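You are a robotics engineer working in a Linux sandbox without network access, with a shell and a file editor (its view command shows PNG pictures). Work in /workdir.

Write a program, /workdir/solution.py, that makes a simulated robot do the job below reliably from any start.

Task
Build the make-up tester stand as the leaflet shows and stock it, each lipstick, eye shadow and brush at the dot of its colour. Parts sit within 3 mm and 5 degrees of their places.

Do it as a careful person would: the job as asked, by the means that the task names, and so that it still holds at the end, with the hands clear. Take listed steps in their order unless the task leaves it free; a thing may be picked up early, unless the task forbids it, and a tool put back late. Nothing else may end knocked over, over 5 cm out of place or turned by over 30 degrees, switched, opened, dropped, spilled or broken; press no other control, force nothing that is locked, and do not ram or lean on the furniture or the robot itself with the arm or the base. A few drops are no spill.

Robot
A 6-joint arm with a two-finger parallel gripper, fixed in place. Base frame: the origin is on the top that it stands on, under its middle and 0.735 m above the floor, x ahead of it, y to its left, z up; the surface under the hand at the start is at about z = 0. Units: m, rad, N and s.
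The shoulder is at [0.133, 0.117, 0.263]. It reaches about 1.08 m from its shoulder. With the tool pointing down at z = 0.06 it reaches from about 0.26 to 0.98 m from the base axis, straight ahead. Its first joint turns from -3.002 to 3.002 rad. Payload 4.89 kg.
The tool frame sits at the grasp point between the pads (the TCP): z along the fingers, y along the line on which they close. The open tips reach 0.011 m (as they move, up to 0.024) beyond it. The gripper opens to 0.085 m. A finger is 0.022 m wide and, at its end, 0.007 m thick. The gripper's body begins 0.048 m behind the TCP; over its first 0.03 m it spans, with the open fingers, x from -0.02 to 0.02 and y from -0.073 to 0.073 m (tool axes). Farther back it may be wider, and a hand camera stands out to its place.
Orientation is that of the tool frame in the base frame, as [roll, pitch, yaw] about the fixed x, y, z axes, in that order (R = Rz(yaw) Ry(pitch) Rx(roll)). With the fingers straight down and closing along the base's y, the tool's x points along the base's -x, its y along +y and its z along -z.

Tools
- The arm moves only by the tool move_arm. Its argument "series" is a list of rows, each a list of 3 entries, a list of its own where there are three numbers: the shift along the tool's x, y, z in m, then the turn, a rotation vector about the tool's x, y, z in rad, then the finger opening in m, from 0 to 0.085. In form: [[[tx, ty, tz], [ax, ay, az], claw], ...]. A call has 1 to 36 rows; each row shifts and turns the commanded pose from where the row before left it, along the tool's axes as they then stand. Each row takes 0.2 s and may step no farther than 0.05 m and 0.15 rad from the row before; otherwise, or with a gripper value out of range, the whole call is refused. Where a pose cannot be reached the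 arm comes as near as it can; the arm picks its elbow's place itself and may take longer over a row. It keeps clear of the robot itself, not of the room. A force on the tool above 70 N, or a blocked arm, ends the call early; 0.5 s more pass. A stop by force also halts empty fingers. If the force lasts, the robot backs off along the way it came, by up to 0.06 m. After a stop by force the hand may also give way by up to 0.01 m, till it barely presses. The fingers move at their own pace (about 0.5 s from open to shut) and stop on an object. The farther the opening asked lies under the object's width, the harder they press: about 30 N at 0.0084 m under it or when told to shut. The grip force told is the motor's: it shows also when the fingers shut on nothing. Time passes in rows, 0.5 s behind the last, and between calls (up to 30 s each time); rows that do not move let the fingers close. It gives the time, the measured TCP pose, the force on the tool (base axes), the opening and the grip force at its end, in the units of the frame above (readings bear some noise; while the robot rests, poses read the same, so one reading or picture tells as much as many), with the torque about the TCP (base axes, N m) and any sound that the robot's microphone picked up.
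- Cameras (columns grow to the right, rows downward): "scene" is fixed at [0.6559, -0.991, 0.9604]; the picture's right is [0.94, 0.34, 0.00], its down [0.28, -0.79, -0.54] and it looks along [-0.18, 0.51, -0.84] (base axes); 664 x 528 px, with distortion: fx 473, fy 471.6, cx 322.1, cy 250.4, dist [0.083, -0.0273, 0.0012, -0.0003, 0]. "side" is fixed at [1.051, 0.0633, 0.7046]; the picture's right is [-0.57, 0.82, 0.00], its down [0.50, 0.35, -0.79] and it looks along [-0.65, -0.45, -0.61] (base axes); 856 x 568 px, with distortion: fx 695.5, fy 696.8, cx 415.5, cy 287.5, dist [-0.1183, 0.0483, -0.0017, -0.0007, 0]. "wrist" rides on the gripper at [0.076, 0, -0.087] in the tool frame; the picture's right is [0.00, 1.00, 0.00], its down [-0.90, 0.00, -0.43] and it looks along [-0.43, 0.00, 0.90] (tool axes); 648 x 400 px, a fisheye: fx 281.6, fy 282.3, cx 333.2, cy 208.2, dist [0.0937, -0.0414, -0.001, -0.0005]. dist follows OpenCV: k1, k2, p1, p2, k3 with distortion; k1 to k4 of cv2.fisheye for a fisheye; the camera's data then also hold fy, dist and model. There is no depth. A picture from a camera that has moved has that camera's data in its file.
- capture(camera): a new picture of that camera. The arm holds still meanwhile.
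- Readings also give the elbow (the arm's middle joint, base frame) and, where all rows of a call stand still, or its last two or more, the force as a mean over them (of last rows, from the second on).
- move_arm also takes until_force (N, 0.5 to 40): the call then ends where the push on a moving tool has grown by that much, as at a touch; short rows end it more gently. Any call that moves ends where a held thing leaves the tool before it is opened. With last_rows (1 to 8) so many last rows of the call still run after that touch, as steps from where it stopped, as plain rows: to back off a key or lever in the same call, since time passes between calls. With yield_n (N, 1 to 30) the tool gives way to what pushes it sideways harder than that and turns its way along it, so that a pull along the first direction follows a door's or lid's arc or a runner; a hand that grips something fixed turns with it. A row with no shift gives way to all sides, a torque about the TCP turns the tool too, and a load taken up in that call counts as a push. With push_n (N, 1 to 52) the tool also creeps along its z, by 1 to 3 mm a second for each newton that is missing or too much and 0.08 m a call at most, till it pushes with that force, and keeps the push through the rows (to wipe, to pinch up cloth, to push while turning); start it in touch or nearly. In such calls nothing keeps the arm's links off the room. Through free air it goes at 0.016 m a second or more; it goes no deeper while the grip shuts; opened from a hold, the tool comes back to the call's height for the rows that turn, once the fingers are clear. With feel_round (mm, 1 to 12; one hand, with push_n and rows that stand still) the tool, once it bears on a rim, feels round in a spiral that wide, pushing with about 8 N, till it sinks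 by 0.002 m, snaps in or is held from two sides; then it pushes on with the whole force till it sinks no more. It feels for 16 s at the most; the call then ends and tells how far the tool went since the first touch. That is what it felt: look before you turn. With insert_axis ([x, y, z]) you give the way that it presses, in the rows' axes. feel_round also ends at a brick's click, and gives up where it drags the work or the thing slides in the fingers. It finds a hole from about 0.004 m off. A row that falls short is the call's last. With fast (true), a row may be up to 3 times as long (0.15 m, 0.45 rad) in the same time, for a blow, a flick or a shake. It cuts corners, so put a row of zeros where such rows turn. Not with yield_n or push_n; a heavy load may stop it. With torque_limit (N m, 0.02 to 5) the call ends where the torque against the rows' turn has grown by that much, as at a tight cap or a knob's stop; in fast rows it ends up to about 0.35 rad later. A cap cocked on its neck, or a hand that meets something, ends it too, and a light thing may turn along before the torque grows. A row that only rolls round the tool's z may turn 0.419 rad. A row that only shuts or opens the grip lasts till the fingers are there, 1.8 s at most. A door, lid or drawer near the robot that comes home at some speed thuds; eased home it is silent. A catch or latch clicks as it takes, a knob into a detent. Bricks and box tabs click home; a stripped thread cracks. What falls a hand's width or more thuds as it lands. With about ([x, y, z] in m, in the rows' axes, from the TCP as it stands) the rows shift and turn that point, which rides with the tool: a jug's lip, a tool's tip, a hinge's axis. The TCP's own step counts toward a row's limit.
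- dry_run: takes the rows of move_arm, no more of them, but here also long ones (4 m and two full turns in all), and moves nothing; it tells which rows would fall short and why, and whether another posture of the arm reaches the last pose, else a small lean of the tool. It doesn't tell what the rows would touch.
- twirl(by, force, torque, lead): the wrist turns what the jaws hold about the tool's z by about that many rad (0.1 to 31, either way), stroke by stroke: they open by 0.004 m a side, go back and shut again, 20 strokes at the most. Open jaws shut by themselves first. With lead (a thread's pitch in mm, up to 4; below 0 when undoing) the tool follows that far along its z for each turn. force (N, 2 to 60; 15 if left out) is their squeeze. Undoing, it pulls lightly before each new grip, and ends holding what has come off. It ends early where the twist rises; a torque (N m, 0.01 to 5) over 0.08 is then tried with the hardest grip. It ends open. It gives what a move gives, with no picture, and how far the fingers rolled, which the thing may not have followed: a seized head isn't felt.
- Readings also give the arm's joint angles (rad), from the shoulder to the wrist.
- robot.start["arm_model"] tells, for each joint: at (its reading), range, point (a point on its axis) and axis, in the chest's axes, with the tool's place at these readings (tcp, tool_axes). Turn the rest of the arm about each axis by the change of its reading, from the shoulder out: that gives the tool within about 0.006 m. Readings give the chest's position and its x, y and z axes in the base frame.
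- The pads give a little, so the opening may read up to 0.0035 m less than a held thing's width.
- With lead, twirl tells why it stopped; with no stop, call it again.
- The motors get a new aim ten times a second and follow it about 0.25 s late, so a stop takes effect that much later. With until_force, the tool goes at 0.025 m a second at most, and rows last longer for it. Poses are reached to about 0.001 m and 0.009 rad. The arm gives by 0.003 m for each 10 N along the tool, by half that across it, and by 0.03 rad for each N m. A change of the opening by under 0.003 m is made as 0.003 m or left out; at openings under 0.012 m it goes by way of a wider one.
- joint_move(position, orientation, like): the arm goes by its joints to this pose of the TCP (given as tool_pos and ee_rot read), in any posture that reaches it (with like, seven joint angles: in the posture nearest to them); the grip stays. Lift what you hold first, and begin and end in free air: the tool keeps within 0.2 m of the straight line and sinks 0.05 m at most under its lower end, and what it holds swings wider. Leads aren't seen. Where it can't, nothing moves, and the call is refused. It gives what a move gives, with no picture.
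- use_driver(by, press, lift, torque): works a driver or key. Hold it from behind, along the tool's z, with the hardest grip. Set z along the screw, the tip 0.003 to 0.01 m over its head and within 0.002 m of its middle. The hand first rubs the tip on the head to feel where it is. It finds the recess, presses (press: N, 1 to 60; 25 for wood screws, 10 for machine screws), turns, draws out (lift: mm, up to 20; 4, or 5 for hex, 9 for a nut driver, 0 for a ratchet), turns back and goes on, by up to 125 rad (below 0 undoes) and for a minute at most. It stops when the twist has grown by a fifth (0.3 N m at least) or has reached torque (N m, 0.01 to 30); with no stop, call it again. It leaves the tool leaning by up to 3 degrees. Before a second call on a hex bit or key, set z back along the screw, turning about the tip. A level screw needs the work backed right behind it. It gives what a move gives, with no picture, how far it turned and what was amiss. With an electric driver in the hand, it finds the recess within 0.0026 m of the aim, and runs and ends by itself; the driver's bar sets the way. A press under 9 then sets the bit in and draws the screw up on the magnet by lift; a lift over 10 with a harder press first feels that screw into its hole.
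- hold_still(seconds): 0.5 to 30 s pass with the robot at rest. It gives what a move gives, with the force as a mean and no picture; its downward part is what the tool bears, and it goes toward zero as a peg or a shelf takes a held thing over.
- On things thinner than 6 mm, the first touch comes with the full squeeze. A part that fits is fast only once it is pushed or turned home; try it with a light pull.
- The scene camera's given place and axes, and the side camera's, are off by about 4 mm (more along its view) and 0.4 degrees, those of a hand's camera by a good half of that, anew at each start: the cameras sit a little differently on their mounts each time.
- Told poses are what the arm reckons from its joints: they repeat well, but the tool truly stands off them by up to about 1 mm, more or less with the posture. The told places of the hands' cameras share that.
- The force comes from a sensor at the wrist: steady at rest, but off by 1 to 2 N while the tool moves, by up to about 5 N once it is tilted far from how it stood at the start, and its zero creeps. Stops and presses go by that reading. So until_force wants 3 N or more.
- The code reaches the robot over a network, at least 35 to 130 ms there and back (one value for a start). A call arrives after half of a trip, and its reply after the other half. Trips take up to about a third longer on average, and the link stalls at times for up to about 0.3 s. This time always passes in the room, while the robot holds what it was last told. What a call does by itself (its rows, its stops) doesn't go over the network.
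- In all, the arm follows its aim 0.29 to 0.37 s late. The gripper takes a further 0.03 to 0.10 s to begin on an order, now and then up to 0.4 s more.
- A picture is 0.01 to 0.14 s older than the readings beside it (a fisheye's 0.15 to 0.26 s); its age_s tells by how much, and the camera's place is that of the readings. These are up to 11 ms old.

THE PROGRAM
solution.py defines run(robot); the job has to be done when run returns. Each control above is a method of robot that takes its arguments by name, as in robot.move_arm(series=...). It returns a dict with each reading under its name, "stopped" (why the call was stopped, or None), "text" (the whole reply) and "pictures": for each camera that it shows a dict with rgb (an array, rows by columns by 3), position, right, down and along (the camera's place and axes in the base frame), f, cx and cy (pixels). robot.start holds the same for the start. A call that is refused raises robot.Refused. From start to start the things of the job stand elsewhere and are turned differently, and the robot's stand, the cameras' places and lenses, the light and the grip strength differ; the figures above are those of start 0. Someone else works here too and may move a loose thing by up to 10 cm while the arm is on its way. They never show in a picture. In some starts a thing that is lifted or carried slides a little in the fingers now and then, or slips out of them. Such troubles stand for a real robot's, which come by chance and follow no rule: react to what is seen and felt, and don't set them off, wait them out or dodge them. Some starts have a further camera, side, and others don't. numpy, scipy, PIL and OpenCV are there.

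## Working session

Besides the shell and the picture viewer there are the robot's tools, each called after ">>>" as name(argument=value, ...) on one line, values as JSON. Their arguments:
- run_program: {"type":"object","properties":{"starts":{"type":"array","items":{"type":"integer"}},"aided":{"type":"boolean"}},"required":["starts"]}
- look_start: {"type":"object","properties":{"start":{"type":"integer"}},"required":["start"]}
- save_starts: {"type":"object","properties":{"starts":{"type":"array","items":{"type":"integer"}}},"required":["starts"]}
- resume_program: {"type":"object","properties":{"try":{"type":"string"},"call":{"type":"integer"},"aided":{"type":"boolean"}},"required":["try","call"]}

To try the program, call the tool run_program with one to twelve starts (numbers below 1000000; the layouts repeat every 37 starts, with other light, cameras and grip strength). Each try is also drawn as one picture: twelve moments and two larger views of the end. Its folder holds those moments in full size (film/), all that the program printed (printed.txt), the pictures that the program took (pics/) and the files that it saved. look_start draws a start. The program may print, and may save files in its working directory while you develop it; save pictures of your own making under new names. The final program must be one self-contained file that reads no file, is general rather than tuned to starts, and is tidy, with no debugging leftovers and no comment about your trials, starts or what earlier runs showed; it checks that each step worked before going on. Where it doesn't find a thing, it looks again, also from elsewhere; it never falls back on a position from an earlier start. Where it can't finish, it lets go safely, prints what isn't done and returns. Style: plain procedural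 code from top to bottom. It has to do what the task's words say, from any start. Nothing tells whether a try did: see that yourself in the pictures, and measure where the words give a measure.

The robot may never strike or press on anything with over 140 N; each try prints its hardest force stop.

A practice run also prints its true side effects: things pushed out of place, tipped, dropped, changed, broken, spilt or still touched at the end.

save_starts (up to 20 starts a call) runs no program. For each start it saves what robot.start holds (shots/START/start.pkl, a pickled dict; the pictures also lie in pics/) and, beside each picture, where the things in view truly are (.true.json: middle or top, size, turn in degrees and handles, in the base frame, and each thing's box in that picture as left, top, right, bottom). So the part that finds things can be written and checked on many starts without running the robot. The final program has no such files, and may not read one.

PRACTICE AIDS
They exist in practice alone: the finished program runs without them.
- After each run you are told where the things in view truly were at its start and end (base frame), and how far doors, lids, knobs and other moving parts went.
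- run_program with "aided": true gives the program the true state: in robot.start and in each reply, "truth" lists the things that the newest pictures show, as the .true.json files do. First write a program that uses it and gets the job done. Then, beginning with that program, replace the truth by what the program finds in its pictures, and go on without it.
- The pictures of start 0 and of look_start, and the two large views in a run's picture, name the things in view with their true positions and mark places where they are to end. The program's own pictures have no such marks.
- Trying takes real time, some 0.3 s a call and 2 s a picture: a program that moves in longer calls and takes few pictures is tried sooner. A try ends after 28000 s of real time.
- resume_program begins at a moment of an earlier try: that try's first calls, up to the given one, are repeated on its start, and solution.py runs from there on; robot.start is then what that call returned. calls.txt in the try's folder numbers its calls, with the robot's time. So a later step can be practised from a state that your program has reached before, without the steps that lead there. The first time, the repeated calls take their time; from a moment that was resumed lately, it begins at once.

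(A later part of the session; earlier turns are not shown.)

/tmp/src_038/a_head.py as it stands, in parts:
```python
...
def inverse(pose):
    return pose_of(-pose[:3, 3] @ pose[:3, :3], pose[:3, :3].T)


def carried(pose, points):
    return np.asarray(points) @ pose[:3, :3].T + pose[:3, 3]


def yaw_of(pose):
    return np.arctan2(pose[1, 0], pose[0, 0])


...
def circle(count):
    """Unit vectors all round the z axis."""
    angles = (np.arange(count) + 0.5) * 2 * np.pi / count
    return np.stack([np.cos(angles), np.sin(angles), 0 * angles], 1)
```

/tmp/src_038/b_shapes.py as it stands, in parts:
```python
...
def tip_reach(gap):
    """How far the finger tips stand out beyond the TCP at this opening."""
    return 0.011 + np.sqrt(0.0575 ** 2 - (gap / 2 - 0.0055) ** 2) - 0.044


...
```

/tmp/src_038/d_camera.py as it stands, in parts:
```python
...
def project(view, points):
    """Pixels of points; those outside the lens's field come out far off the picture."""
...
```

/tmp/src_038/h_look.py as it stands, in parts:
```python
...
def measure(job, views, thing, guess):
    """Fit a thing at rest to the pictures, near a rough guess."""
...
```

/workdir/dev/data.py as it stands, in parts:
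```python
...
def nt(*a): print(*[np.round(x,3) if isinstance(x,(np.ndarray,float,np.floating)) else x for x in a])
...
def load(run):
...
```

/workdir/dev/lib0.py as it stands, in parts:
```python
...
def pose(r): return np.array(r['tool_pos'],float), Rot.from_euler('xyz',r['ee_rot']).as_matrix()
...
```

```bash
cd /workdir; cat src/b_shapes.py; cat src/g_plan.py; grep -n "def hand_blocks" -B12 -A32 src/*.py | cut -d- -f3- | cut -c1-140; grep -n "def is_upright" -A4 src/*.py
```

```text
# ------------------------------------------------------------------ shapes
# An edge point is [place, direction, normal of one face, normal of the other face].

def line_edge(a, b, face, other, step=3.0):
    a, b = np.array(a, float), np.array(b, float)
    count = max(2, int(length(b - a) / step))
    share = (np.arange(count)[:, None] + 0.75) / (count + 0.5)
    return np.hstack([(a + share * (b - a)) * MM, np.tile(np.r_[unit(b - a), face, other], (count, 1))])


def ring_edge(x, y, z, radius, face=Z, outward=False, count=20):
    out = circle(count)
    faces = np.tile(face, (count, 1)) * 1.0
    return np.hstack([(out * radius + (x, y, z)) * MM, np.cross(Z, out), faces, out if outward else faces])


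def rim_edge(corners, z, step=3.0, face=Z):
    """The outline of a figure on a level face."""
    pairs = zip(corners, corners[1:] + corners[:1])
    return np.vstack([line_edge((*a, z), (*b, z), face, face, step) for a, b in pairs])


def rectangle(x, y, long, wide):
    return [(x + i * long / 2, y + j * wide / 2) for i, j in ((-1, -1), (1, -1), (1, 1), (-1, 1))]


def box_edges(long, wide, high, step=4.0, least=8):
    half, middle, edges = np.array([long, wide, high]) / 2, Z * high / 2, []
    for along, first, second in ((X, Y, Z), (Y, Z, X), (Z, X, Y)):
        reach = along * (half - 1.0)
        for i in (-1, 1):
            for j in (-1, 1):
                at = middle + (i * first + j * second) * half
                edges.append(line_edge(at - reach, at + reach, i * first, j * second,
                                       min(step, 2 * length(reach) / least)))
    return np.vstack(edges)


def shape_of(blocks, edges, profile=(), balls=(), opaque=None):
    """A round thing's profile holds stretches of (height, radius), its balls are (height, radius, half length).

    The opaque blocks hide the shape's own edges.
    """
    return SimpleNamespace(blocks=np.array(blocks), edges=np.vstack(edges), profile=profile, balls=np.array(balls) * MM,
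                           opaque=np.array(blocks if opaque is None else opaque))


# The base, seen from its front: x to the right, y to the back.
BASE_TOP = 22.5
WELL_FLOOR = 16.5
ROW_X = -22.0
RISER_HOLES = [-82.5 + 33 * i for i in range(6)]
WELLS = [(-102.0 + 51 * i, -56.0) for i in range(5)]
LIPSTICK_DOTS = [(ROW_X + x, -19.0) for x in RISER_HOLES]
POST_HOLES = [(ROW_X - 82, 63.0), (ROW_X + 82, 63.0)]
BRUSH_HOLES = [(110.0, -10.0), (110.0, 26.0), (110.0, 62.0)]
BRUSH_DOTS = [(125.5, y) for _, y in BRUSH_HOLES]


def base_shape():
    edges = [ring_edge(x, y, BASE_TOP, 6.1) for x, y in LIPSTICK_DOTS]
    edges += [ring_edge(x, y, WELL_FLOOR, 7.8) for x, y in WELLS[:4]]
    edges += [ring_edge(x, y, BASE_TOP, 4.8) for x, y in BRUSH_DOTS]
    edges += [ring_edge(x, y, BASE_TOP, 5.4) for x, y in BRUSH_HOLES]
    edges += [rim_edge(rectangle(x, y, 18.2, 14), BASE_TOP, 2.0) for x, y in POST_HOLES]
    return shape_of([block(270, 164, (0, BASE_TOP), 10)], edges, opaque=NOTHING)


def riser_shape():
    edges = [ring_edge(x, 0, 27.5, 9.5, count=24) for x in RISER_HOLES] + [box_edges(200, 30, 27.2)]
    return shape_of([block(200, 30, (0, 28))], edges)


def lipstick_shape():
    edges = [ring_edge(0, 0, 0, 8.7, -Z, True), ring_edge(0, 0, 40.3, 8.7, Z, True),
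             ring_edge(0, 0, 40.3, 7.2, 0 * Z, True), ring_edge(0, 0, 52.4, 7.2, Z, True),
             ring_edge(0, 0, 52.4, 5.8, 0 * Z, True)]
    profile = [[(1, 8.7), (39, 8.7)], [(41, 7.2), (52, 7.2)], [(53, 5.8), (61, 5.8)]]
    case = [rod(18, (0, 40)), rod(14.6, (40, 52.5))]
    return shape_of(case + [rod(12, (52.5, 68)), rod(7, (68, 72))], edges, profile, [(61.5, 5.8, 10.1)],
                    case + [rod(12, (52.5, 65))])


def shadow_shape():
    edges = [ring_edge(0, 0, 0, 18, -Z, True, 36), ring_edge(0, 0, 17.2, 18, Z, True, 48),
             ring_edge(0, 0, 17.6, 15.2, count=48)]
    return shape_of([rod(36, (0, 18))], edges, [[(1, 18), (16.5, 18)]])


def post_shape():
    side = [(9, -6.8), (9, -2.8), (4, -2.8), (4, 2.8), (9, 2.8), (9, 6.8)]
    edges = [rim_edge(side + [(-x, -y) for x, y in side], 134.7, 1.0)]
    for i, j in product((-1, 1), (-1, 1)):
        edges += [line_edge((9 * i, 6.8 * j, 2), (9 * i, 6.8 * j, 132), X * i, Y * j, 4.0),
                  line_edge((9 * i, 2.8 * j, 0), (9 * i, 6.8 * j, 0), -Z, X * i, 1.0),
                  line_edge((0, 6.8 * j, 0), (9 * i, 6.8 * j, 0), -Z, Y * j, 2.0)]
    return shape_of([block(18, 14, (0, 135))], edges)


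def mirror_shape():
    return shape_of([block(154, 4, (0, 103))], [box_edges(154, 3.6, 103)])


def header_shape():
    sockets = [rim_edge(rectangle(x, 0, 18.6, 14.4), 0, 2.0, -Z) for x in (-82, 82)]
    return shape_of([block(200, 23, (0, 31))], [box_edges(200, 23, 30.8, 5.0, 14)] + sockets)


def brush_shape(ferrule, head, half, tall):
    """A handle, a ferrule that widens to this width, and a head of this width and half length."""
    edges = [ring_edge(0, 0, 0, 5.1, -Z, True, 16), ring_edge(0, 0, 81.2, 5.1, 0 * Z, True, 16),
             ring_edge(0, 0, 101.5, ferrule / 2, 0 * Z, True, 16)]
    profile = [[(1, 5.1), (80, 5.1)], [(82, 5.1), (100.5, ferrule / 2)],
               [(102.5, ferrule / 2 + 0.2), (tall - half - 3, 0.465 * head)]]
    stem = [rod(10.3, (0, 84)), rod(ferrule, (84, 102))]
    return shape_of(stem + [rod(0.75 * head, (102, tall)), rod(head, (107, tall - 6))], edges, profile,
                    [(tall - half, head / 2, half)], stem + [rod(0.8 * head, (tall - 1.6 * half, tall - 0.4 * half))])


HOLDERS = {"post": [block(28, 28, (-4, 21))], "brush": [rod(31, (-4, 21))], "mirror": [block(110, 20, (-4, 18))]}


def tip_reach(gap):
    """How far the finger tips stand out beyond the TCP at this opening."""
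    return 0.011 + np.sqrt(0.0575 ** 2 - (gap / 2 - 0.0055) ** 2) - 0.044


def hand_blocks(gap):
    """The hand in the tool frame. The two pads come first."""
    side, tip = gap / 2 / MM, tip_reach(gap) / MM
    knuckle = 64 + 0.25 * side
    blocks = [block(22, (s * side, s * (side + 7.5)), (tip - 37.5, tip)) for s in (-1, 1)]
    for s in (-1, 1):
        blocks += [block(15, (s * (side + 5), s * (side + 13)), (tip - 38, tip - 16)),
                   block(27, (s * (side + 1), s * (side + 31)), (tip - 56, tip - 37)),
                   block(38, (s * (0.5 * side + 6), s * (0.5 * (side + 31 + knuckle))), (tip - 72, tip - 50))]
    return np.array(blocks + [block(40, 2 * knuckle, (-98, -58)), block(40, 56, (-60, -48)), rod(82, (-298, -86)),
                              block((36, 98), 30, (-127, -84)), block((-60, -36), 38, (-127, -80))])


# The leaflet's frame lies in its sheet: x along the lower edge, z up the sheet, y to its back.
LEAFLET_LEAN = pose_of(axes=turn(-X * np.radians(30)))


def leaflet_shape():
    def frame(x0, x1, z0, z1):
        corners = [(x0, 0, z0), (x1, 0, z0), (x1, 0, z1), (x0, 0, z1)]
        return [line_edge(a, b, -Y, -Y, 6.0) for a, b in zip(corners, corners[1:] + corners[:1])]

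    edges = frame(-210, 210, 3, 303) + frame(45, 159, 14, 80) + frame(51, 134, 67, 77) + frame(51, 134, 45, 58)
    foot = placed(inverse(LEAFLET_LEAN), [block(422, (2, 200), (0, 4))])
    return shape_of([block(422, (0, 4), (0, 305)), foot[0]], edges, opaque=NOTHING)


# ------------------------------------------------------------------ keeping clear

ACROSS, AHEAD = pose_of(axes=turn(-X * np.pi / 2)), pose_of(axes=turn(Y * np.pi / 2))
TABLE = block(4000, 4000, (-100, 0))
ROBOT_STAND = np.array([block((-125, 155), (-215, 135), (50, 104)), rod(220, (0, 60)),
                        block((-110, -40), (-200, -130), (100, 1200), 35)])
ROBOT_COLUMN = placed(upright(*SHOULDER[:2], 0), [rod(155, (100, 335))])
ARM_LINKS = [np.vstack([placed(ACROSS, [rod(126, (40, 220))]), block(104, (86, 190), (0, 425), 52)]),
             np.vstack([placed(ACROSS, [rod(126, (-60, 205))]), rod(96, (0, 392))]),
             np.vstack([placed(ACROSS, [rod(92, (-190, 0))]), placed(AHEAD, [rod(92, (-60, 100))])])]


def arm_blocks(postures):
    """For each row of joint angles: the shoulder's housing, upper arm, elbow, forearm and the wrist's two housings."""
    frames = np.array([arm_at(joints) for joints in postures])
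    return np.concatenate([placed(frames[:, i], links) for i, links in enumerate(ARM_LINKS)], 1)


def standing(job, but=()):
    """The things whose places are known, without the one in the hand."""
    return [t for t in job.things if t.pose is not None and t is not job.load and not any(t is b for b in but)]


def blocks_of(things):
    return np.vstack([NOTHING] + [placed(thing.pose, thing.shape.blocks) for thing in things])


def obstacles(job, but=()):
    return np.vstack([TABLE, ROBOT_STAND, blocks_of(standing(job, but))] + [part.holder for part in job.parts])


def room(poses, gap, world, load=NOTHING):
    """The clearance of arm, hand and load (blocks in the tool's frame) at each pose; -1 where it is out of reach."""
    joints = [joints_at(pose) for pose in poses]
    reached = [i for i, angles in enumerate(joints) if angles is not None]
    result = np.full(len(poses), -1.0)
    if reached:
        hands = placed([poses[i] for i in reached], np.vstack([hand_blocks(gap), load]))
        arms = arm_blocks([joints[i] for i in reached])
        ends = np.concatenate([hands, arms[:, 5:]], 1)
        result[reached] = np.min([clearance(hands, world), clearance(arms, world, 0.04) - 0.01,
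                                  clearance(ends, arms[:, :2], 0.04) - 0.01, clearance(ends, ROBOT_COLUMN)], 0)
    return result


# ------------------------------------------------------------------ ways through the room

def raised(pose, rise):
    """A pose this much higher, moved towards or away from the robot as far as the arm needs."""
    out = unit((pose[:3, 3] - SHOULDER) * (1, 1, 0))
    choices = (shifted(pose, Z * rise + out * d) for d in (0, -0.015, 0.015, -0.03, 0.03, -0.06, 0.06, -0.1))
    return next((choice for choice in choices if within_easy_reach(choice)), None) if rise else pose


def lowest(job, pose):
    """The height of the lowest point of the fingers and their load."""
    return bottom_of(placed(pose, np.vstack([hand_blocks(job.gap)[:2], load_blocks(job)])))


def swept(a, b):
    """The poses from a to b with all joints turning evenly."""
    first, last = joints_at(a), joints_at(b)
    count = int(max(np.abs((last - first) * (1, 1, 1, 0.5, 0.5, 0.5)).max() / 0.06, apart(a, b)[0] / 0.035)) + 1
    return [arm_at(first + (last - first) * i / count)[3] for i in range(count + 1)]


def is_clear(way, gap, world, load, margin):
    """Whether the straight lines through some poses keep a margin; where it is tight they are tried in small steps."""
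    free = room(way, gap, world, load)
    if free.min() <= margin:
        return False
    steps = []
    for a, b, least in zip(way, way[1:], np.minimum(free[:-1], free[1:])):
        stride = np.dot(apart(a, b), (1, 0.15))
        count = int(stride / max(0.004, 2 * (least - margin))) + 1
        steps += [between(a, b, i / count) for i in range(1, count)]
    return not steps or room(steps, gap, world, load).min() > margin


def ways_up(job, pose, height, world, load):
    """The clear ways from a pose to where the fingers and their load are this high, the most direct ones first."""
    out, back = unit((pose[:3, 3] - SHOULDER) * (1, 1, 0)), -pose[:3, 2]
    free, side = room([pose], job.gap, world, load)[0], np.cross(Z, out)
    asides = [0 * Z, 0.03 * back, 0.03 * out, 0.06 * back, 0.06 * out] + [d * side for d in (0.04, -0.04, 0.15, -0.15)]
    margins = sorted({min(margin, free - 0.001) for margin in (0.006, 0.002)}, reverse=True)
    for least, aside, spread in product(margins, asides, (0, 0.08)):
        corner = shifted(pose, aside)
        top = raised(shifted(corner, out * spread), max(1e-4, height - lowest(job, corner)))
        if top is not None and room([top], job.gap, world, load)[0] > 0.005:
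            way = [pose] + line(pose, corner, 0.02) + line(corner, top, 0.02)
            if free == -1 or is_clear(way, job.gap, world, load, least):
                yield [corner, top]


def route(job, start, goal):
    """A clear way between two poses: straight if they are close, else up, across and down. None if there is none."""
    world, load = obstacles(job), load_blocks(job)
    ends = room([start, goal], job.gap, world, load)
    if ends[1] < 0:
        return None
    if ends[0] > 0 and length(start[:2, 3] - goal[:2, 3]) < 0.09 and apart(start, goal)[1] < 0.6:
        if is_clear(swept(start, goal), job.gap, world, load, np.clip(0.7 * ends.min(), 0.003, 0.015)):
            return swept(start, goal)[1:]
    slid = np.vstack([load, placed(pose_of(Z * 0.022), load)])
    heights = (0.16 if job.load is None else 0.095) + np.array([0, 0.03, 0.06, 0.1, 0.15, 0.21])
    demands = (1, 0.012, slid), (1, 0.006, slid), (3, 0.006, load), (4, 0.001, load)
    for (count, margin, carried_blocks), height in product(demands, heights):
        ups, downs = (list(islice(ways_up(job, end, height, world, load), count)) for end in (start, goal))
        for up, down in product(ups, downs):
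            across = swept(up[1], down[1])
            if is_clear(across, job.gap, world, carried_blocks, margin):
                return up + across + [down[0], goal]
    return None


def travel(job, goal):
    """Take the hand to a pose by a clear way; says whether it got there."""
    for _ in range(2):
        way = route(job, job.hand, goal) if job.load is None or holds(job) else None
        if way is None or move(job, way, rest=5):
            return False
        distance, angle = apart(job.hand, goal)
        if distance < 0.004 and angle < 0.03:
            return True
    return False


def swing_high(job, angle):
    """Lift the hand above everything on the table, and swing the arm round by an angle."""
    high = raised(job.hand, max(0, 0.42 - job.hand[2, 3]))
    if high is not None and travel(job, high) and angle:
        travel(job, pose_of(SHOULDER, turn(Z * angle)) @ shifted(high, -SHOULDER))


def effort(a, b):
    """A measure of the joints' work between two poses."""
    first, last = joints_at(a), joints_at(b)
    return 0 if first is None else np.abs((last - first) * (1, 1, 1, 0.5, 0.5, 0.5)).max()


def keeps_to_table(job, pose):
    """Whether the hand stays out of the unknown room behind the leaflet."""
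    return carried(inverse(job.table) @ pose, [0 * Z, job.camera[:3, 3], -HAND_LENGTH * Z])[:, 1].max() < 0.22


def view_from_above(job, point, distance, others=(), heading=None, side=Z):
    """A new picture of a point from about this distance and side, from elsewhere than the other views; or None."""
    sight, poses, costs = turn(-Y * 0.2)[:, 2], [], []
    for lean in np.vstack([0 * Z, circle(6) * 0.3, circle(6) * 0.6, circle(10) * 0.9]):
        for yaw in np.arange(12) * np.pi / 6:
            axes = turn(lean) @ turn(Z * yaw) @ DOWN
            eye = point - distance * axes @ sight
            pose = pose_of(eye - axes @ job.camera[:3, 3], axes)
            spread = min([angle_between(eye - point, view.pose[:3, 3] - point) for view in others], default=1)
            is_free = lowest(job, pose) > 0.3 * distance and keeps_to_table(job, pose)
            if spread > 0.33 and is_free and within_easy_reach(pose):
                poses.append(pose)
                costs.append(effort(job.hand, pose) + 3 * angle_between(eye - point, side) + length(lean)
                             + (0 if heading is None else 2 * abs(wrapped(yaw_of(pose) - heading))))
    free = room(poses, job.gap, obstacles(job), load_blocks(job))
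    for i in [i for i in np.argsort(costs) if free[i] > 0.016][:5]:
        if travel(job, poses[i]):
            return snapshot(job)
        if job.reading["stopped"]:
            break
    return None


def views_of(job, point, distance, count=2):
    views = []
    for _ in range(count):
        view = view_from_above(job, np.asarray(point, float), distance, views)
        views += [view] * (view is not None)
    return views
    return shape_of(stem + [rod(0.75 * head, (102, tall)), rod(head, (107, tall - 6))], edges, profile,
                    [(tall - half, head / 2, half)], stem + [rod(0.8 * head, (tall - 1.6 * half, tall - 0.4 * half))])


HOLDERS = {"post": [block(28, 28, (-4, 21))], "brush": [rod(31, (-4, 21))], "mirror": [block(110, 20, (-4, 18))]}


def tip_reach(gap):
    """How far the finger tips stand out beyond the TCP at this opening."""
    return 0.011 + np.sqrt(0.0575 ** 2 - (gap / 2 - 0.0055) ** 2) - 0.044


src/b_shapes.py:129:def hand_blocks(gap):
    """The hand in the tool frame. The two pads come first."""
    side, tip = gap / 2 / MM, tip_reach(gap) / MM
    knuckle = 64 + 0.25 * side
    blocks = [block(22, (s * side, s * (side + 7.5)), (tip - 37.5, tip)) for s in (-1, 1)]
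    for s in (-1, 1):
        blocks += [block(15, (s * (side + 5), s * (side + 13)), (tip - 38, tip - 16)),
                   block(27, (s * (side + 1), s * (side + 31)), (tip - 56, tip - 37)),
                   block(38, (s * (0.5 * side + 6), s * (0.5 * (side + 31 + knuckle))), (tip - 72, tip - 50))]
    return np.array(blocks + [block(40, 2 * knuckle, (-98, -58)), block(40, 56, (-60, -48)), rod(82, (-298, -86)),
                              block((36, 98), 30, (-127, -84)), block((-60, -36), 38, (-127, -80))])


# The leaflet's frame lies in its sheet: x along the lower edge, z up the sheet, y to its back.
LEAFLET_LEAN = pose_of(axes=turn(-X * np.radians(30)))


def leaflet_shape():
    def frame(x0, x1, z0, z1):
        corners = [(x0, 0, z0), (x1, 0, z0), (x1, 0, z1), (x0, 0, z1)]
        return [line_edge(a, b, -Y, -Y, 6.0) for a, b in zip(corners, corners[1:] + corners[:1])]

    edges = frame(-210, 210, 3, 303) + frame(45, 159, 14, 80) + frame(51, 134, 67, 77) + frame(51, 134, 45, 58)
    foot = placed(inverse(LEAFLET_LEAN), [block(422, (2, 200), (0, 4))])
    return shape_of([block(422, (0, 4), (0, 305)), foot[0]], edges, opaque=NOTHING)
src/a_head.py:60:def is_upright(pose):
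src/a_head.py-61-    return pose[2, 2] > 0.95
src/a_head.py-62-
src/a_head.py-63-
src/a_head.py-64-def length(vectors):
```

```bash
cd /workdir; grep -h "DROP" runs/*/notes.txt | awk '{print $3,$4,$5}' | sed 's/\[.*//' | awk '{print $NF}' | sort | uniq -c; echo; grep "grip stopped" runs/0[2-3]*/notes.txt | sed 's/: the force.*tool got//' | cut -c1-150 | tail -30; cd dev; python3 - <<'E'
from data import *
job,D,V=load('039_start126')
e=D['log'][18]
for t in job.things: t.pose=e['poses'][t.name]
h=[t for t in job.parts if t.kind=='header'][0]; r=job.riser
for i in (18,26,34,42,50):
    e=D['log'][i]
    for t in job.things: t.pose=e['poses'][t.name]
    rel=inverse(r.pose)@h.pose
    f=measure(job,[V[i-1],V[i]],h,h.pose); g=measure(job,[V[i-1],V[i]],r,r.pose)
    rel2=inverse(g.pose)@f.pose
    gapat=lambda R:abs(R[1,3]-R[0,3]*R[1,0]/R[0,0])*1000-26.5
    nt(i,e['t'],'known gap',gapat(rel),'close gap',gapat(rel2),h.pose[:3,3]*1000,f.pose[:3,3]*1000,f.share,np.degrees(yaw_of(rel2)))
E
```

```text
      1 brush
      6 header
      6 lipstick
      1 mirror
      2 post
      5 riser
      5 shadow

runs/031_start353/notes.txt: 346.4 grip stopped in row 3 [0.7459, -0.2258, -3.3127] 0.0325 0.0 [-0.1, 0.1, 1.1]
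runs/039_start126/notes.txt: 146.1 grip stopped in row 2 [-0.3272, -0.3892, -3.7687] 0.036 0.1 [-0.3, 0.6, 0.1]
runs/039_start126/notes.txt: 193.4 grip stopped in row 3 [-0.5605, 0.0935, -5.385] 0.036 0.5 [-0.2, 0.1, 0.2]
runs/039_start126/notes.txt: 248.3 grip stopped in row 3 [-0.3482, -0.6065, -6.4515] 0.036 0.1 [-1.0, -0.4, 0.1]
runs/039_start126/notes.txt: 308.8 grip stopped in row 2 [0.3181, 0.3333, -4.6242] 0.036 0.1 [0.0, -0.3, 1.0]
18 141.6 known gap 14.744 close gap 14.124 [ 168.982 -379.557    5.022] [ 169.773 -380.33     5.481] 0.785 -0.579
26 189.8 known gap 14.864 close gap 13.59 [ 168.954 -379.675    5.427] [ 170.116 -380.866    6.288] 0.756 -0.712
34 244.9 known gap 15.241 close gap 14.899 [ 169.123 -379.708    5.456] [ 168.51  -379.612    3.888] 0.776 -0.668
42 304.3 known gap 14.784 close gap 14.414 [ 169.095 -379.695    5.993] [ 168.715 -379.517    4.014] 0.847 -0.628
50 362.7 known gap 15.375 close gap 14.757 [ 169.241 -379.522    5.957] [ 166.537 -379.55     3.955] 0.709 -0.564
```

```bash
cd /workdir/dev; python3 - <<'E'
from data import *
job,D,V=load('039_start126')
ims=[]
for i in (17,97):
    v=V[i]; e=D['log'][i]; gap=e['gap']; print(gap)
    s=8; im=cv2.resize(np.clip((v.image[...,::-1]/255)**.6*255,0,255).astype(np.uint8),None,fx=s,fy=s,interpolation=cv2.INTER_CUBIC)
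    side,tip=gap/2,tip_reach(gap)
    for sg in (-1,1):
      for x,ys,col in ((.011,(0,.0075),(0,255,0)),(.0075,(.010,.013),(0,0,255))):
        for y in ys:
            for d in (0,.005,.010,.016,.025,.0375):
                p=np.ravel(project(v,carried(e['hand'],np.array([x,sg*(side+y),tip-d]))))
                cv2.circle(im,tuple(np.int32((p+.5)*s)),3,col,-1)
    ims.append(im[225*s:345*s,215*s:450*s])
cv2.imwrite('../v/a.png',np.vstack(ims))
E
```

```text
0.0499
0.0267
```

View /workdir/v/a.png

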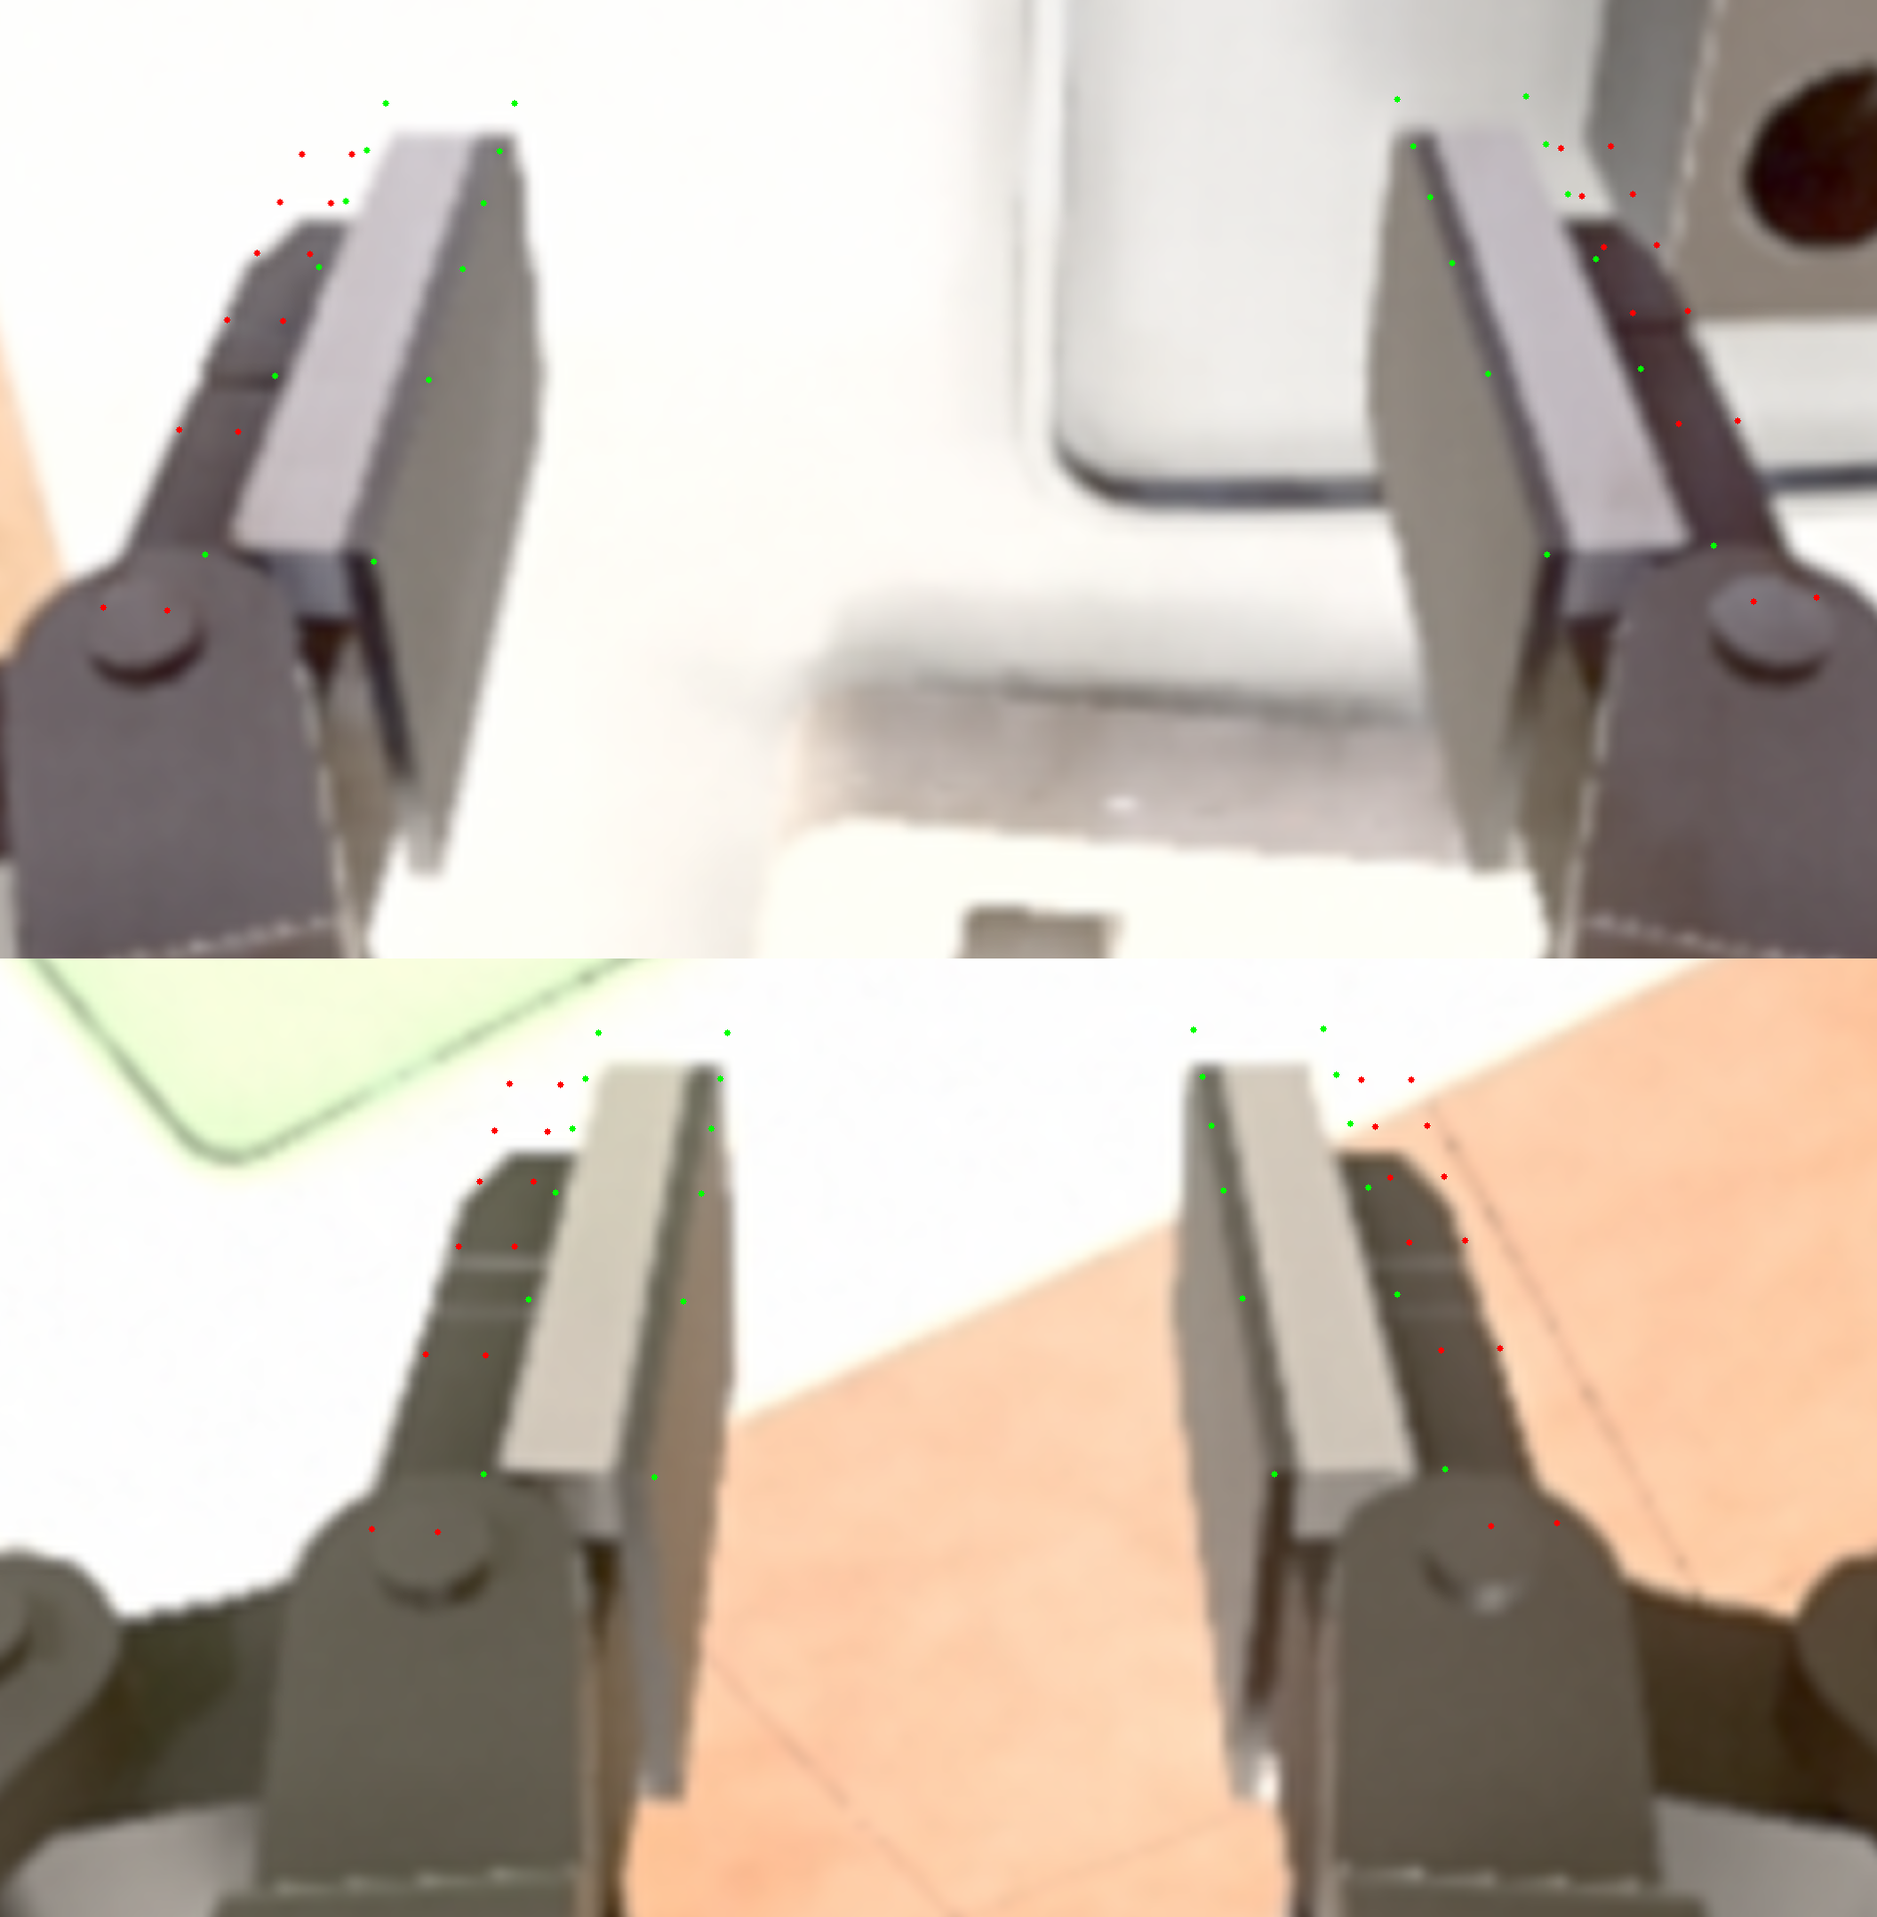

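```bash
cd /workdir; ls dev; cat dev/build.sh; cat dev/edit.py; for f in dev/exp5.py dev/exp6.py dev/exp7.py; do [ -f $f ] && { echo "## $f"; cat $f; }; done; cat dev/hooks.py 2>/dev/null; cat src/y_start.py; grep -n "def move" -A32 src/e_arm.py
```

```text
_lib.py
ba.py
ba0.pkl
bars.py
bias.py
br.py
build.sh
cam.py
cb.py
cf.py
col.py
data.py
dbg.py
dims.py
dims2.py
edit.py
ev.sh
ex1.py
ex2.py
ex3.py
ex4.py
ex5.py
ex6.py
exp1.py
exp2.py
exp3.py
exp4.py
exp5.py
exp6.py
exp_common.py
fake.py
fall.py
fin.py
final.py
foot.py
hdr.py
hh.py
hooks.py
hv.py
leaf.pkl
leaf.py
lf.py
lib0.py
ls.py
mont.py
n.sh
np.py
plate.py
post.py
ps.py
py.py
sg.py
sh2.py
show.py
st.py
t1.py
t10.py
t11.py
t12.py
t2.py
t3.py
t4.py
t5.py
t6.py
t7.py
t8.py
t9.py
tr.py
w2.py
why.py
x0.pkl
#!/bin/bash
# usage: dev/build.sh [experiment file]
cd /workdir; cat src/*.py dev/hooks.py $1 > solution.py; python3 -c "import ast;ast.parse(open('solution.py').read())"
def sub(path, old, new, count=1):
    path='/workdir/'+path; s=open(path).read(); assert old in s, (path, old[:70]); open(path,'w').write(s.replace(old,new) if count==0 else s.replace(old,new,count))
def cut(path, a, b, new=''):
    path='/workdir/'+path; s=open(path).read(); i=s.index(a); j=s.index(b,i) if b else len(s); open(path,'w').write(s[:i]+new+s[j:])
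## dev/exp5.py

def run(robot):
    """resume with the state of an earlier log"""
    D = pickle.load(open(f'/workdir/runs/{RESUME[0]}/log.pkl', 'rb'))
    robot.start['pictures'] = {}
    for c in ('wrist', 'scene', 'side'):
        try: robot.start['pictures'][c] = robot.capture(camera=c)['pictures'][c]
        except Exception as e: pass
    job = start_job(robot); job.mount = D['mount']
    log = [e for e in D['log'] if e['t'] <= RESUME[1]]; e = log[-1]
    for t in job.things:
        t.pose = t.last = e['poses'][t.name]; t.done = t.seen = t.name in e['done']
    for t in job.parts:
        t.holder = e['holders'][t.name]
        if t.done and t.kind not in HOLDERS:
            job.vacated.append(middle_of(t, [x['poses'][t.name] for x in log if t.name not in x['done'] and x['poses'][t.name] is not None][-1]))
    try:
        scenario(job, robot)
    finally: save()
## dev/exp6.py
RESUME=('026_start99',1184)
def scenario(job, robot):
    job.table = upright(*job.leaflet.pose[:2, 3], 0, yaw_of(job.leaflet.pose)); job.gap = 0.0013
    b = job.parts[-1]; b.pose = None; b.lost = True; b.last = upright(.42, -.72, .2)
    for p in job.parts:
        if p.kind=='brush': p.holder=p.holder.copy(); p.holder[:,[12,13,15]]=.0155
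    build(job); tidy_up(job); print([p.name for p in job.parts if not p.done])

def run(robot):
    """resume with the state of an earlier log"""
    D = pickle.load(open(f'/workdir/runs/{RESUME[0]}/log.pkl', 'rb'))
    robot.start['pictures'] = {}
    for c in ('wrist', 'scene', 'side'):
        try: robot.start['pictures'][c] = robot.capture(camera=c)['pictures'][c]
        except Exception as e: pass
    job = start_job(robot); job.mount = D['mount']
    log = [e for e in D['log'] if e['t'] <= RESUME[1]]; e = log[-1]
    for t in job.things:
        t.pose = t.last = e['poses'][t.name]; t.done = t.seen = t.name in e['done']
    for t in job.parts:
        t.holder = e['holders'][t.name]
        if t.done and t.kind not in HOLDERS:
            job.vacated.append(middle_of(t, [x['poses'][t.name] for x in log if t.name not in x['done'] and x['poses'][t.name] is not None][-1]))
    try:
        scenario(job, robot)
    finally: save()


import pickle, time as _time
LOG = []
def _r(x):
    if isinstance(x, np.ndarray): return np.round(x, 4).tolist()
    if isinstance(x, (float, np.floating)): return round(float(x), 4)
    return x
JOB = [None]
NOTES = open('notes.txt', 'w')
def note(*a):
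    print(f"{JOB[0].reading['t']:6.1f}" if JOB[0] else '', *[_r(x) for x in a], file=NOTES, flush=True)
_snapshot, _start_job, _move = snapshot, start_job, move
def snapshot(job):
    v = _snapshot(job); import sys
    LOG.append(dict(tag=sys._getframe(1).f_code.co_name + '<' + sys._getframe(2).f_code.co_name, hand=job.hand, gap=job.reading["finger_gap"], place=v.told[:3, 3], held=v.load, drift=TRUTH[1] and np.round(np.array(apart(job.hand, hand_pose(TRUTH[1]))) * (1000, 57.3), 2), t=job.reading['t'], load=job.load and job.load.name, hold=job.hold,
                    poses={t.name: t.pose for t in job.things}, done=[t.name for t in job.parts if t.done], holders={t.name: t.holder for t in job.parts}))
    v.number = len(LOG) - 1; LOG[-1]['truth'] = T = TRUTH[0]
    if T and job.load is not None:
        t = [x for x in (T.values() if isinstance(T, dict) else T) if isinstance(x, dict) and x.get('name') in (job.load.name, 'lipstick ' + job.load.name)] or ([T[n] for n in (job.load.name, 'lipstick ' + job.load.name) if n in T] if isinstance(T, dict) else [])
        if t: note('TRUE-hold', (np.array(t[0]['centre']) - carried(job.hand @ job.hold, (job.load.points.min(0) + job.load.points.max(0)) / 2)) * 1000 @ np.array([unit(np.cross(job.hand[:3, 1], Z)), job.hand[:3, 1], Z]).T, {k: v for k, v in t[0].items() if k in ('tilt', 'lean', 'up', 'tilt_deg')})
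    return v
TRUTH = [None, None]
class Spy:
    def __init__(s, r): s.r = r
    def __getattr__(s, k): return getattr(s.r, k)
    def capture(s, **k):
        x = s.r.capture(**k); TRUTH[0] = x.get('truth'); TRUTH[1] = x if 'tool_pos' in x else None; return x
def start_job(robot):
    robot = Spy(robot)
    JOB[0] = _start_job(robot); return JOB[0]
def move(job, poses=(), *a, **k):
    stop = _move(job, poses, *a, **k)
    if stop and 'until_force' not in k and 'push_n' not in k: note('STOPPED', stop)
    elif len(poses) and not stop and 'push_n' not in k and apart(job.hand, poses[-1])[0] > 0.003: note('SHORT', apart(job.hand, poses[-1]), job.reading['joint angles'], job.reading['text'][:200].replace('\n', ' '))
    return stop
def save():
    job = JOB[0]
    pickle.dump(dict(log=LOG, mount=job.mount, poses={t.name: t.pose for t in job.things}), open('log.pkl', 'wb'))


# ------------------------------------------------------------------ the job

def start_job(robot):
    job = SimpleNamespace(robot=robot, gap=OPEN, mount=np.eye(4), load=None, hold=None,
                          leaflet=make_leaflet(), base=make_base(), parts=make_parts(),
                          table=None, leaflet_home=None, vacated=[])
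    job.riser, job.posts = job.parts[0], [part for part in job.parts if part.kind == "post"]
    job.things = [job.leaflet, job.base] + job.parts
    note_reading(job, robot.start)
    job.camera = inverse(job.hand) @ make_view(robot.start["pictures"]["wrist"]).told
    return job
76:def move(job, poses=(), gap=None, step=0.04, rest=2, **options):
77-    """Lead the tool from where it is in straight lines through some poses; returns why it stopped early, or None."""
78-    job.gap = job.gap if gap is None else float(np.clip(gap, 0, OPEN))
79-    stations = [job.hand]
80-    for pose in poses:
81-        stations += line(stations[-1], pose, step) if max(apart(stations[-1], pose)) > 2e-4 else []
82-    stations += stations[-1:] * rest
83-    steps = [inverse(a) @ b for a, b in zip(stations, stations[1:])]
84-    rows = [[np.round(s[:3, 3], 7).tolist(), np.round(turn_of(s[:3, :3]), 7).tolist(), job.gap] for s in steps]
85-    for first in range(0, len(rows), 36):
86-        note_reading(job, job.robot.move_arm(series=rows[first:first + 36], **options))
87-        if job.reading["stopped"]:
88-            break
89-    return job.reading["stopped"]
90-
91-
92-def holds(job):
93-    """Whether something keeps the fingers apart."""
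94-    return job.reading["finger_gap"] > job.gap + 0.0015 and "left the tool" not in (job.reading["stopped"] or "")
95-
96-
97-def load_blocks(job):
98-    return NOTHING if job.load is None else placed(job.hold, job.load.shape.blocks)
99-
100-
101-def snapshot(job):
102-    """A picture of the hand camera. Its place is reckoned from the tool's, so that both have the same error."""
103-    picture = job.robot.capture(camera="wrist")["pictures"]["wrist"]
104-    hand, load = placed(job.hand, hand_blocks(job.reading["finger_gap"])[:-3]), placed(job.hand, load_blocks(job))
105-    return make_view({**picture, "position": carried(job.hand, job.camera[:3, 3])}, job.mount, hand, load)
```

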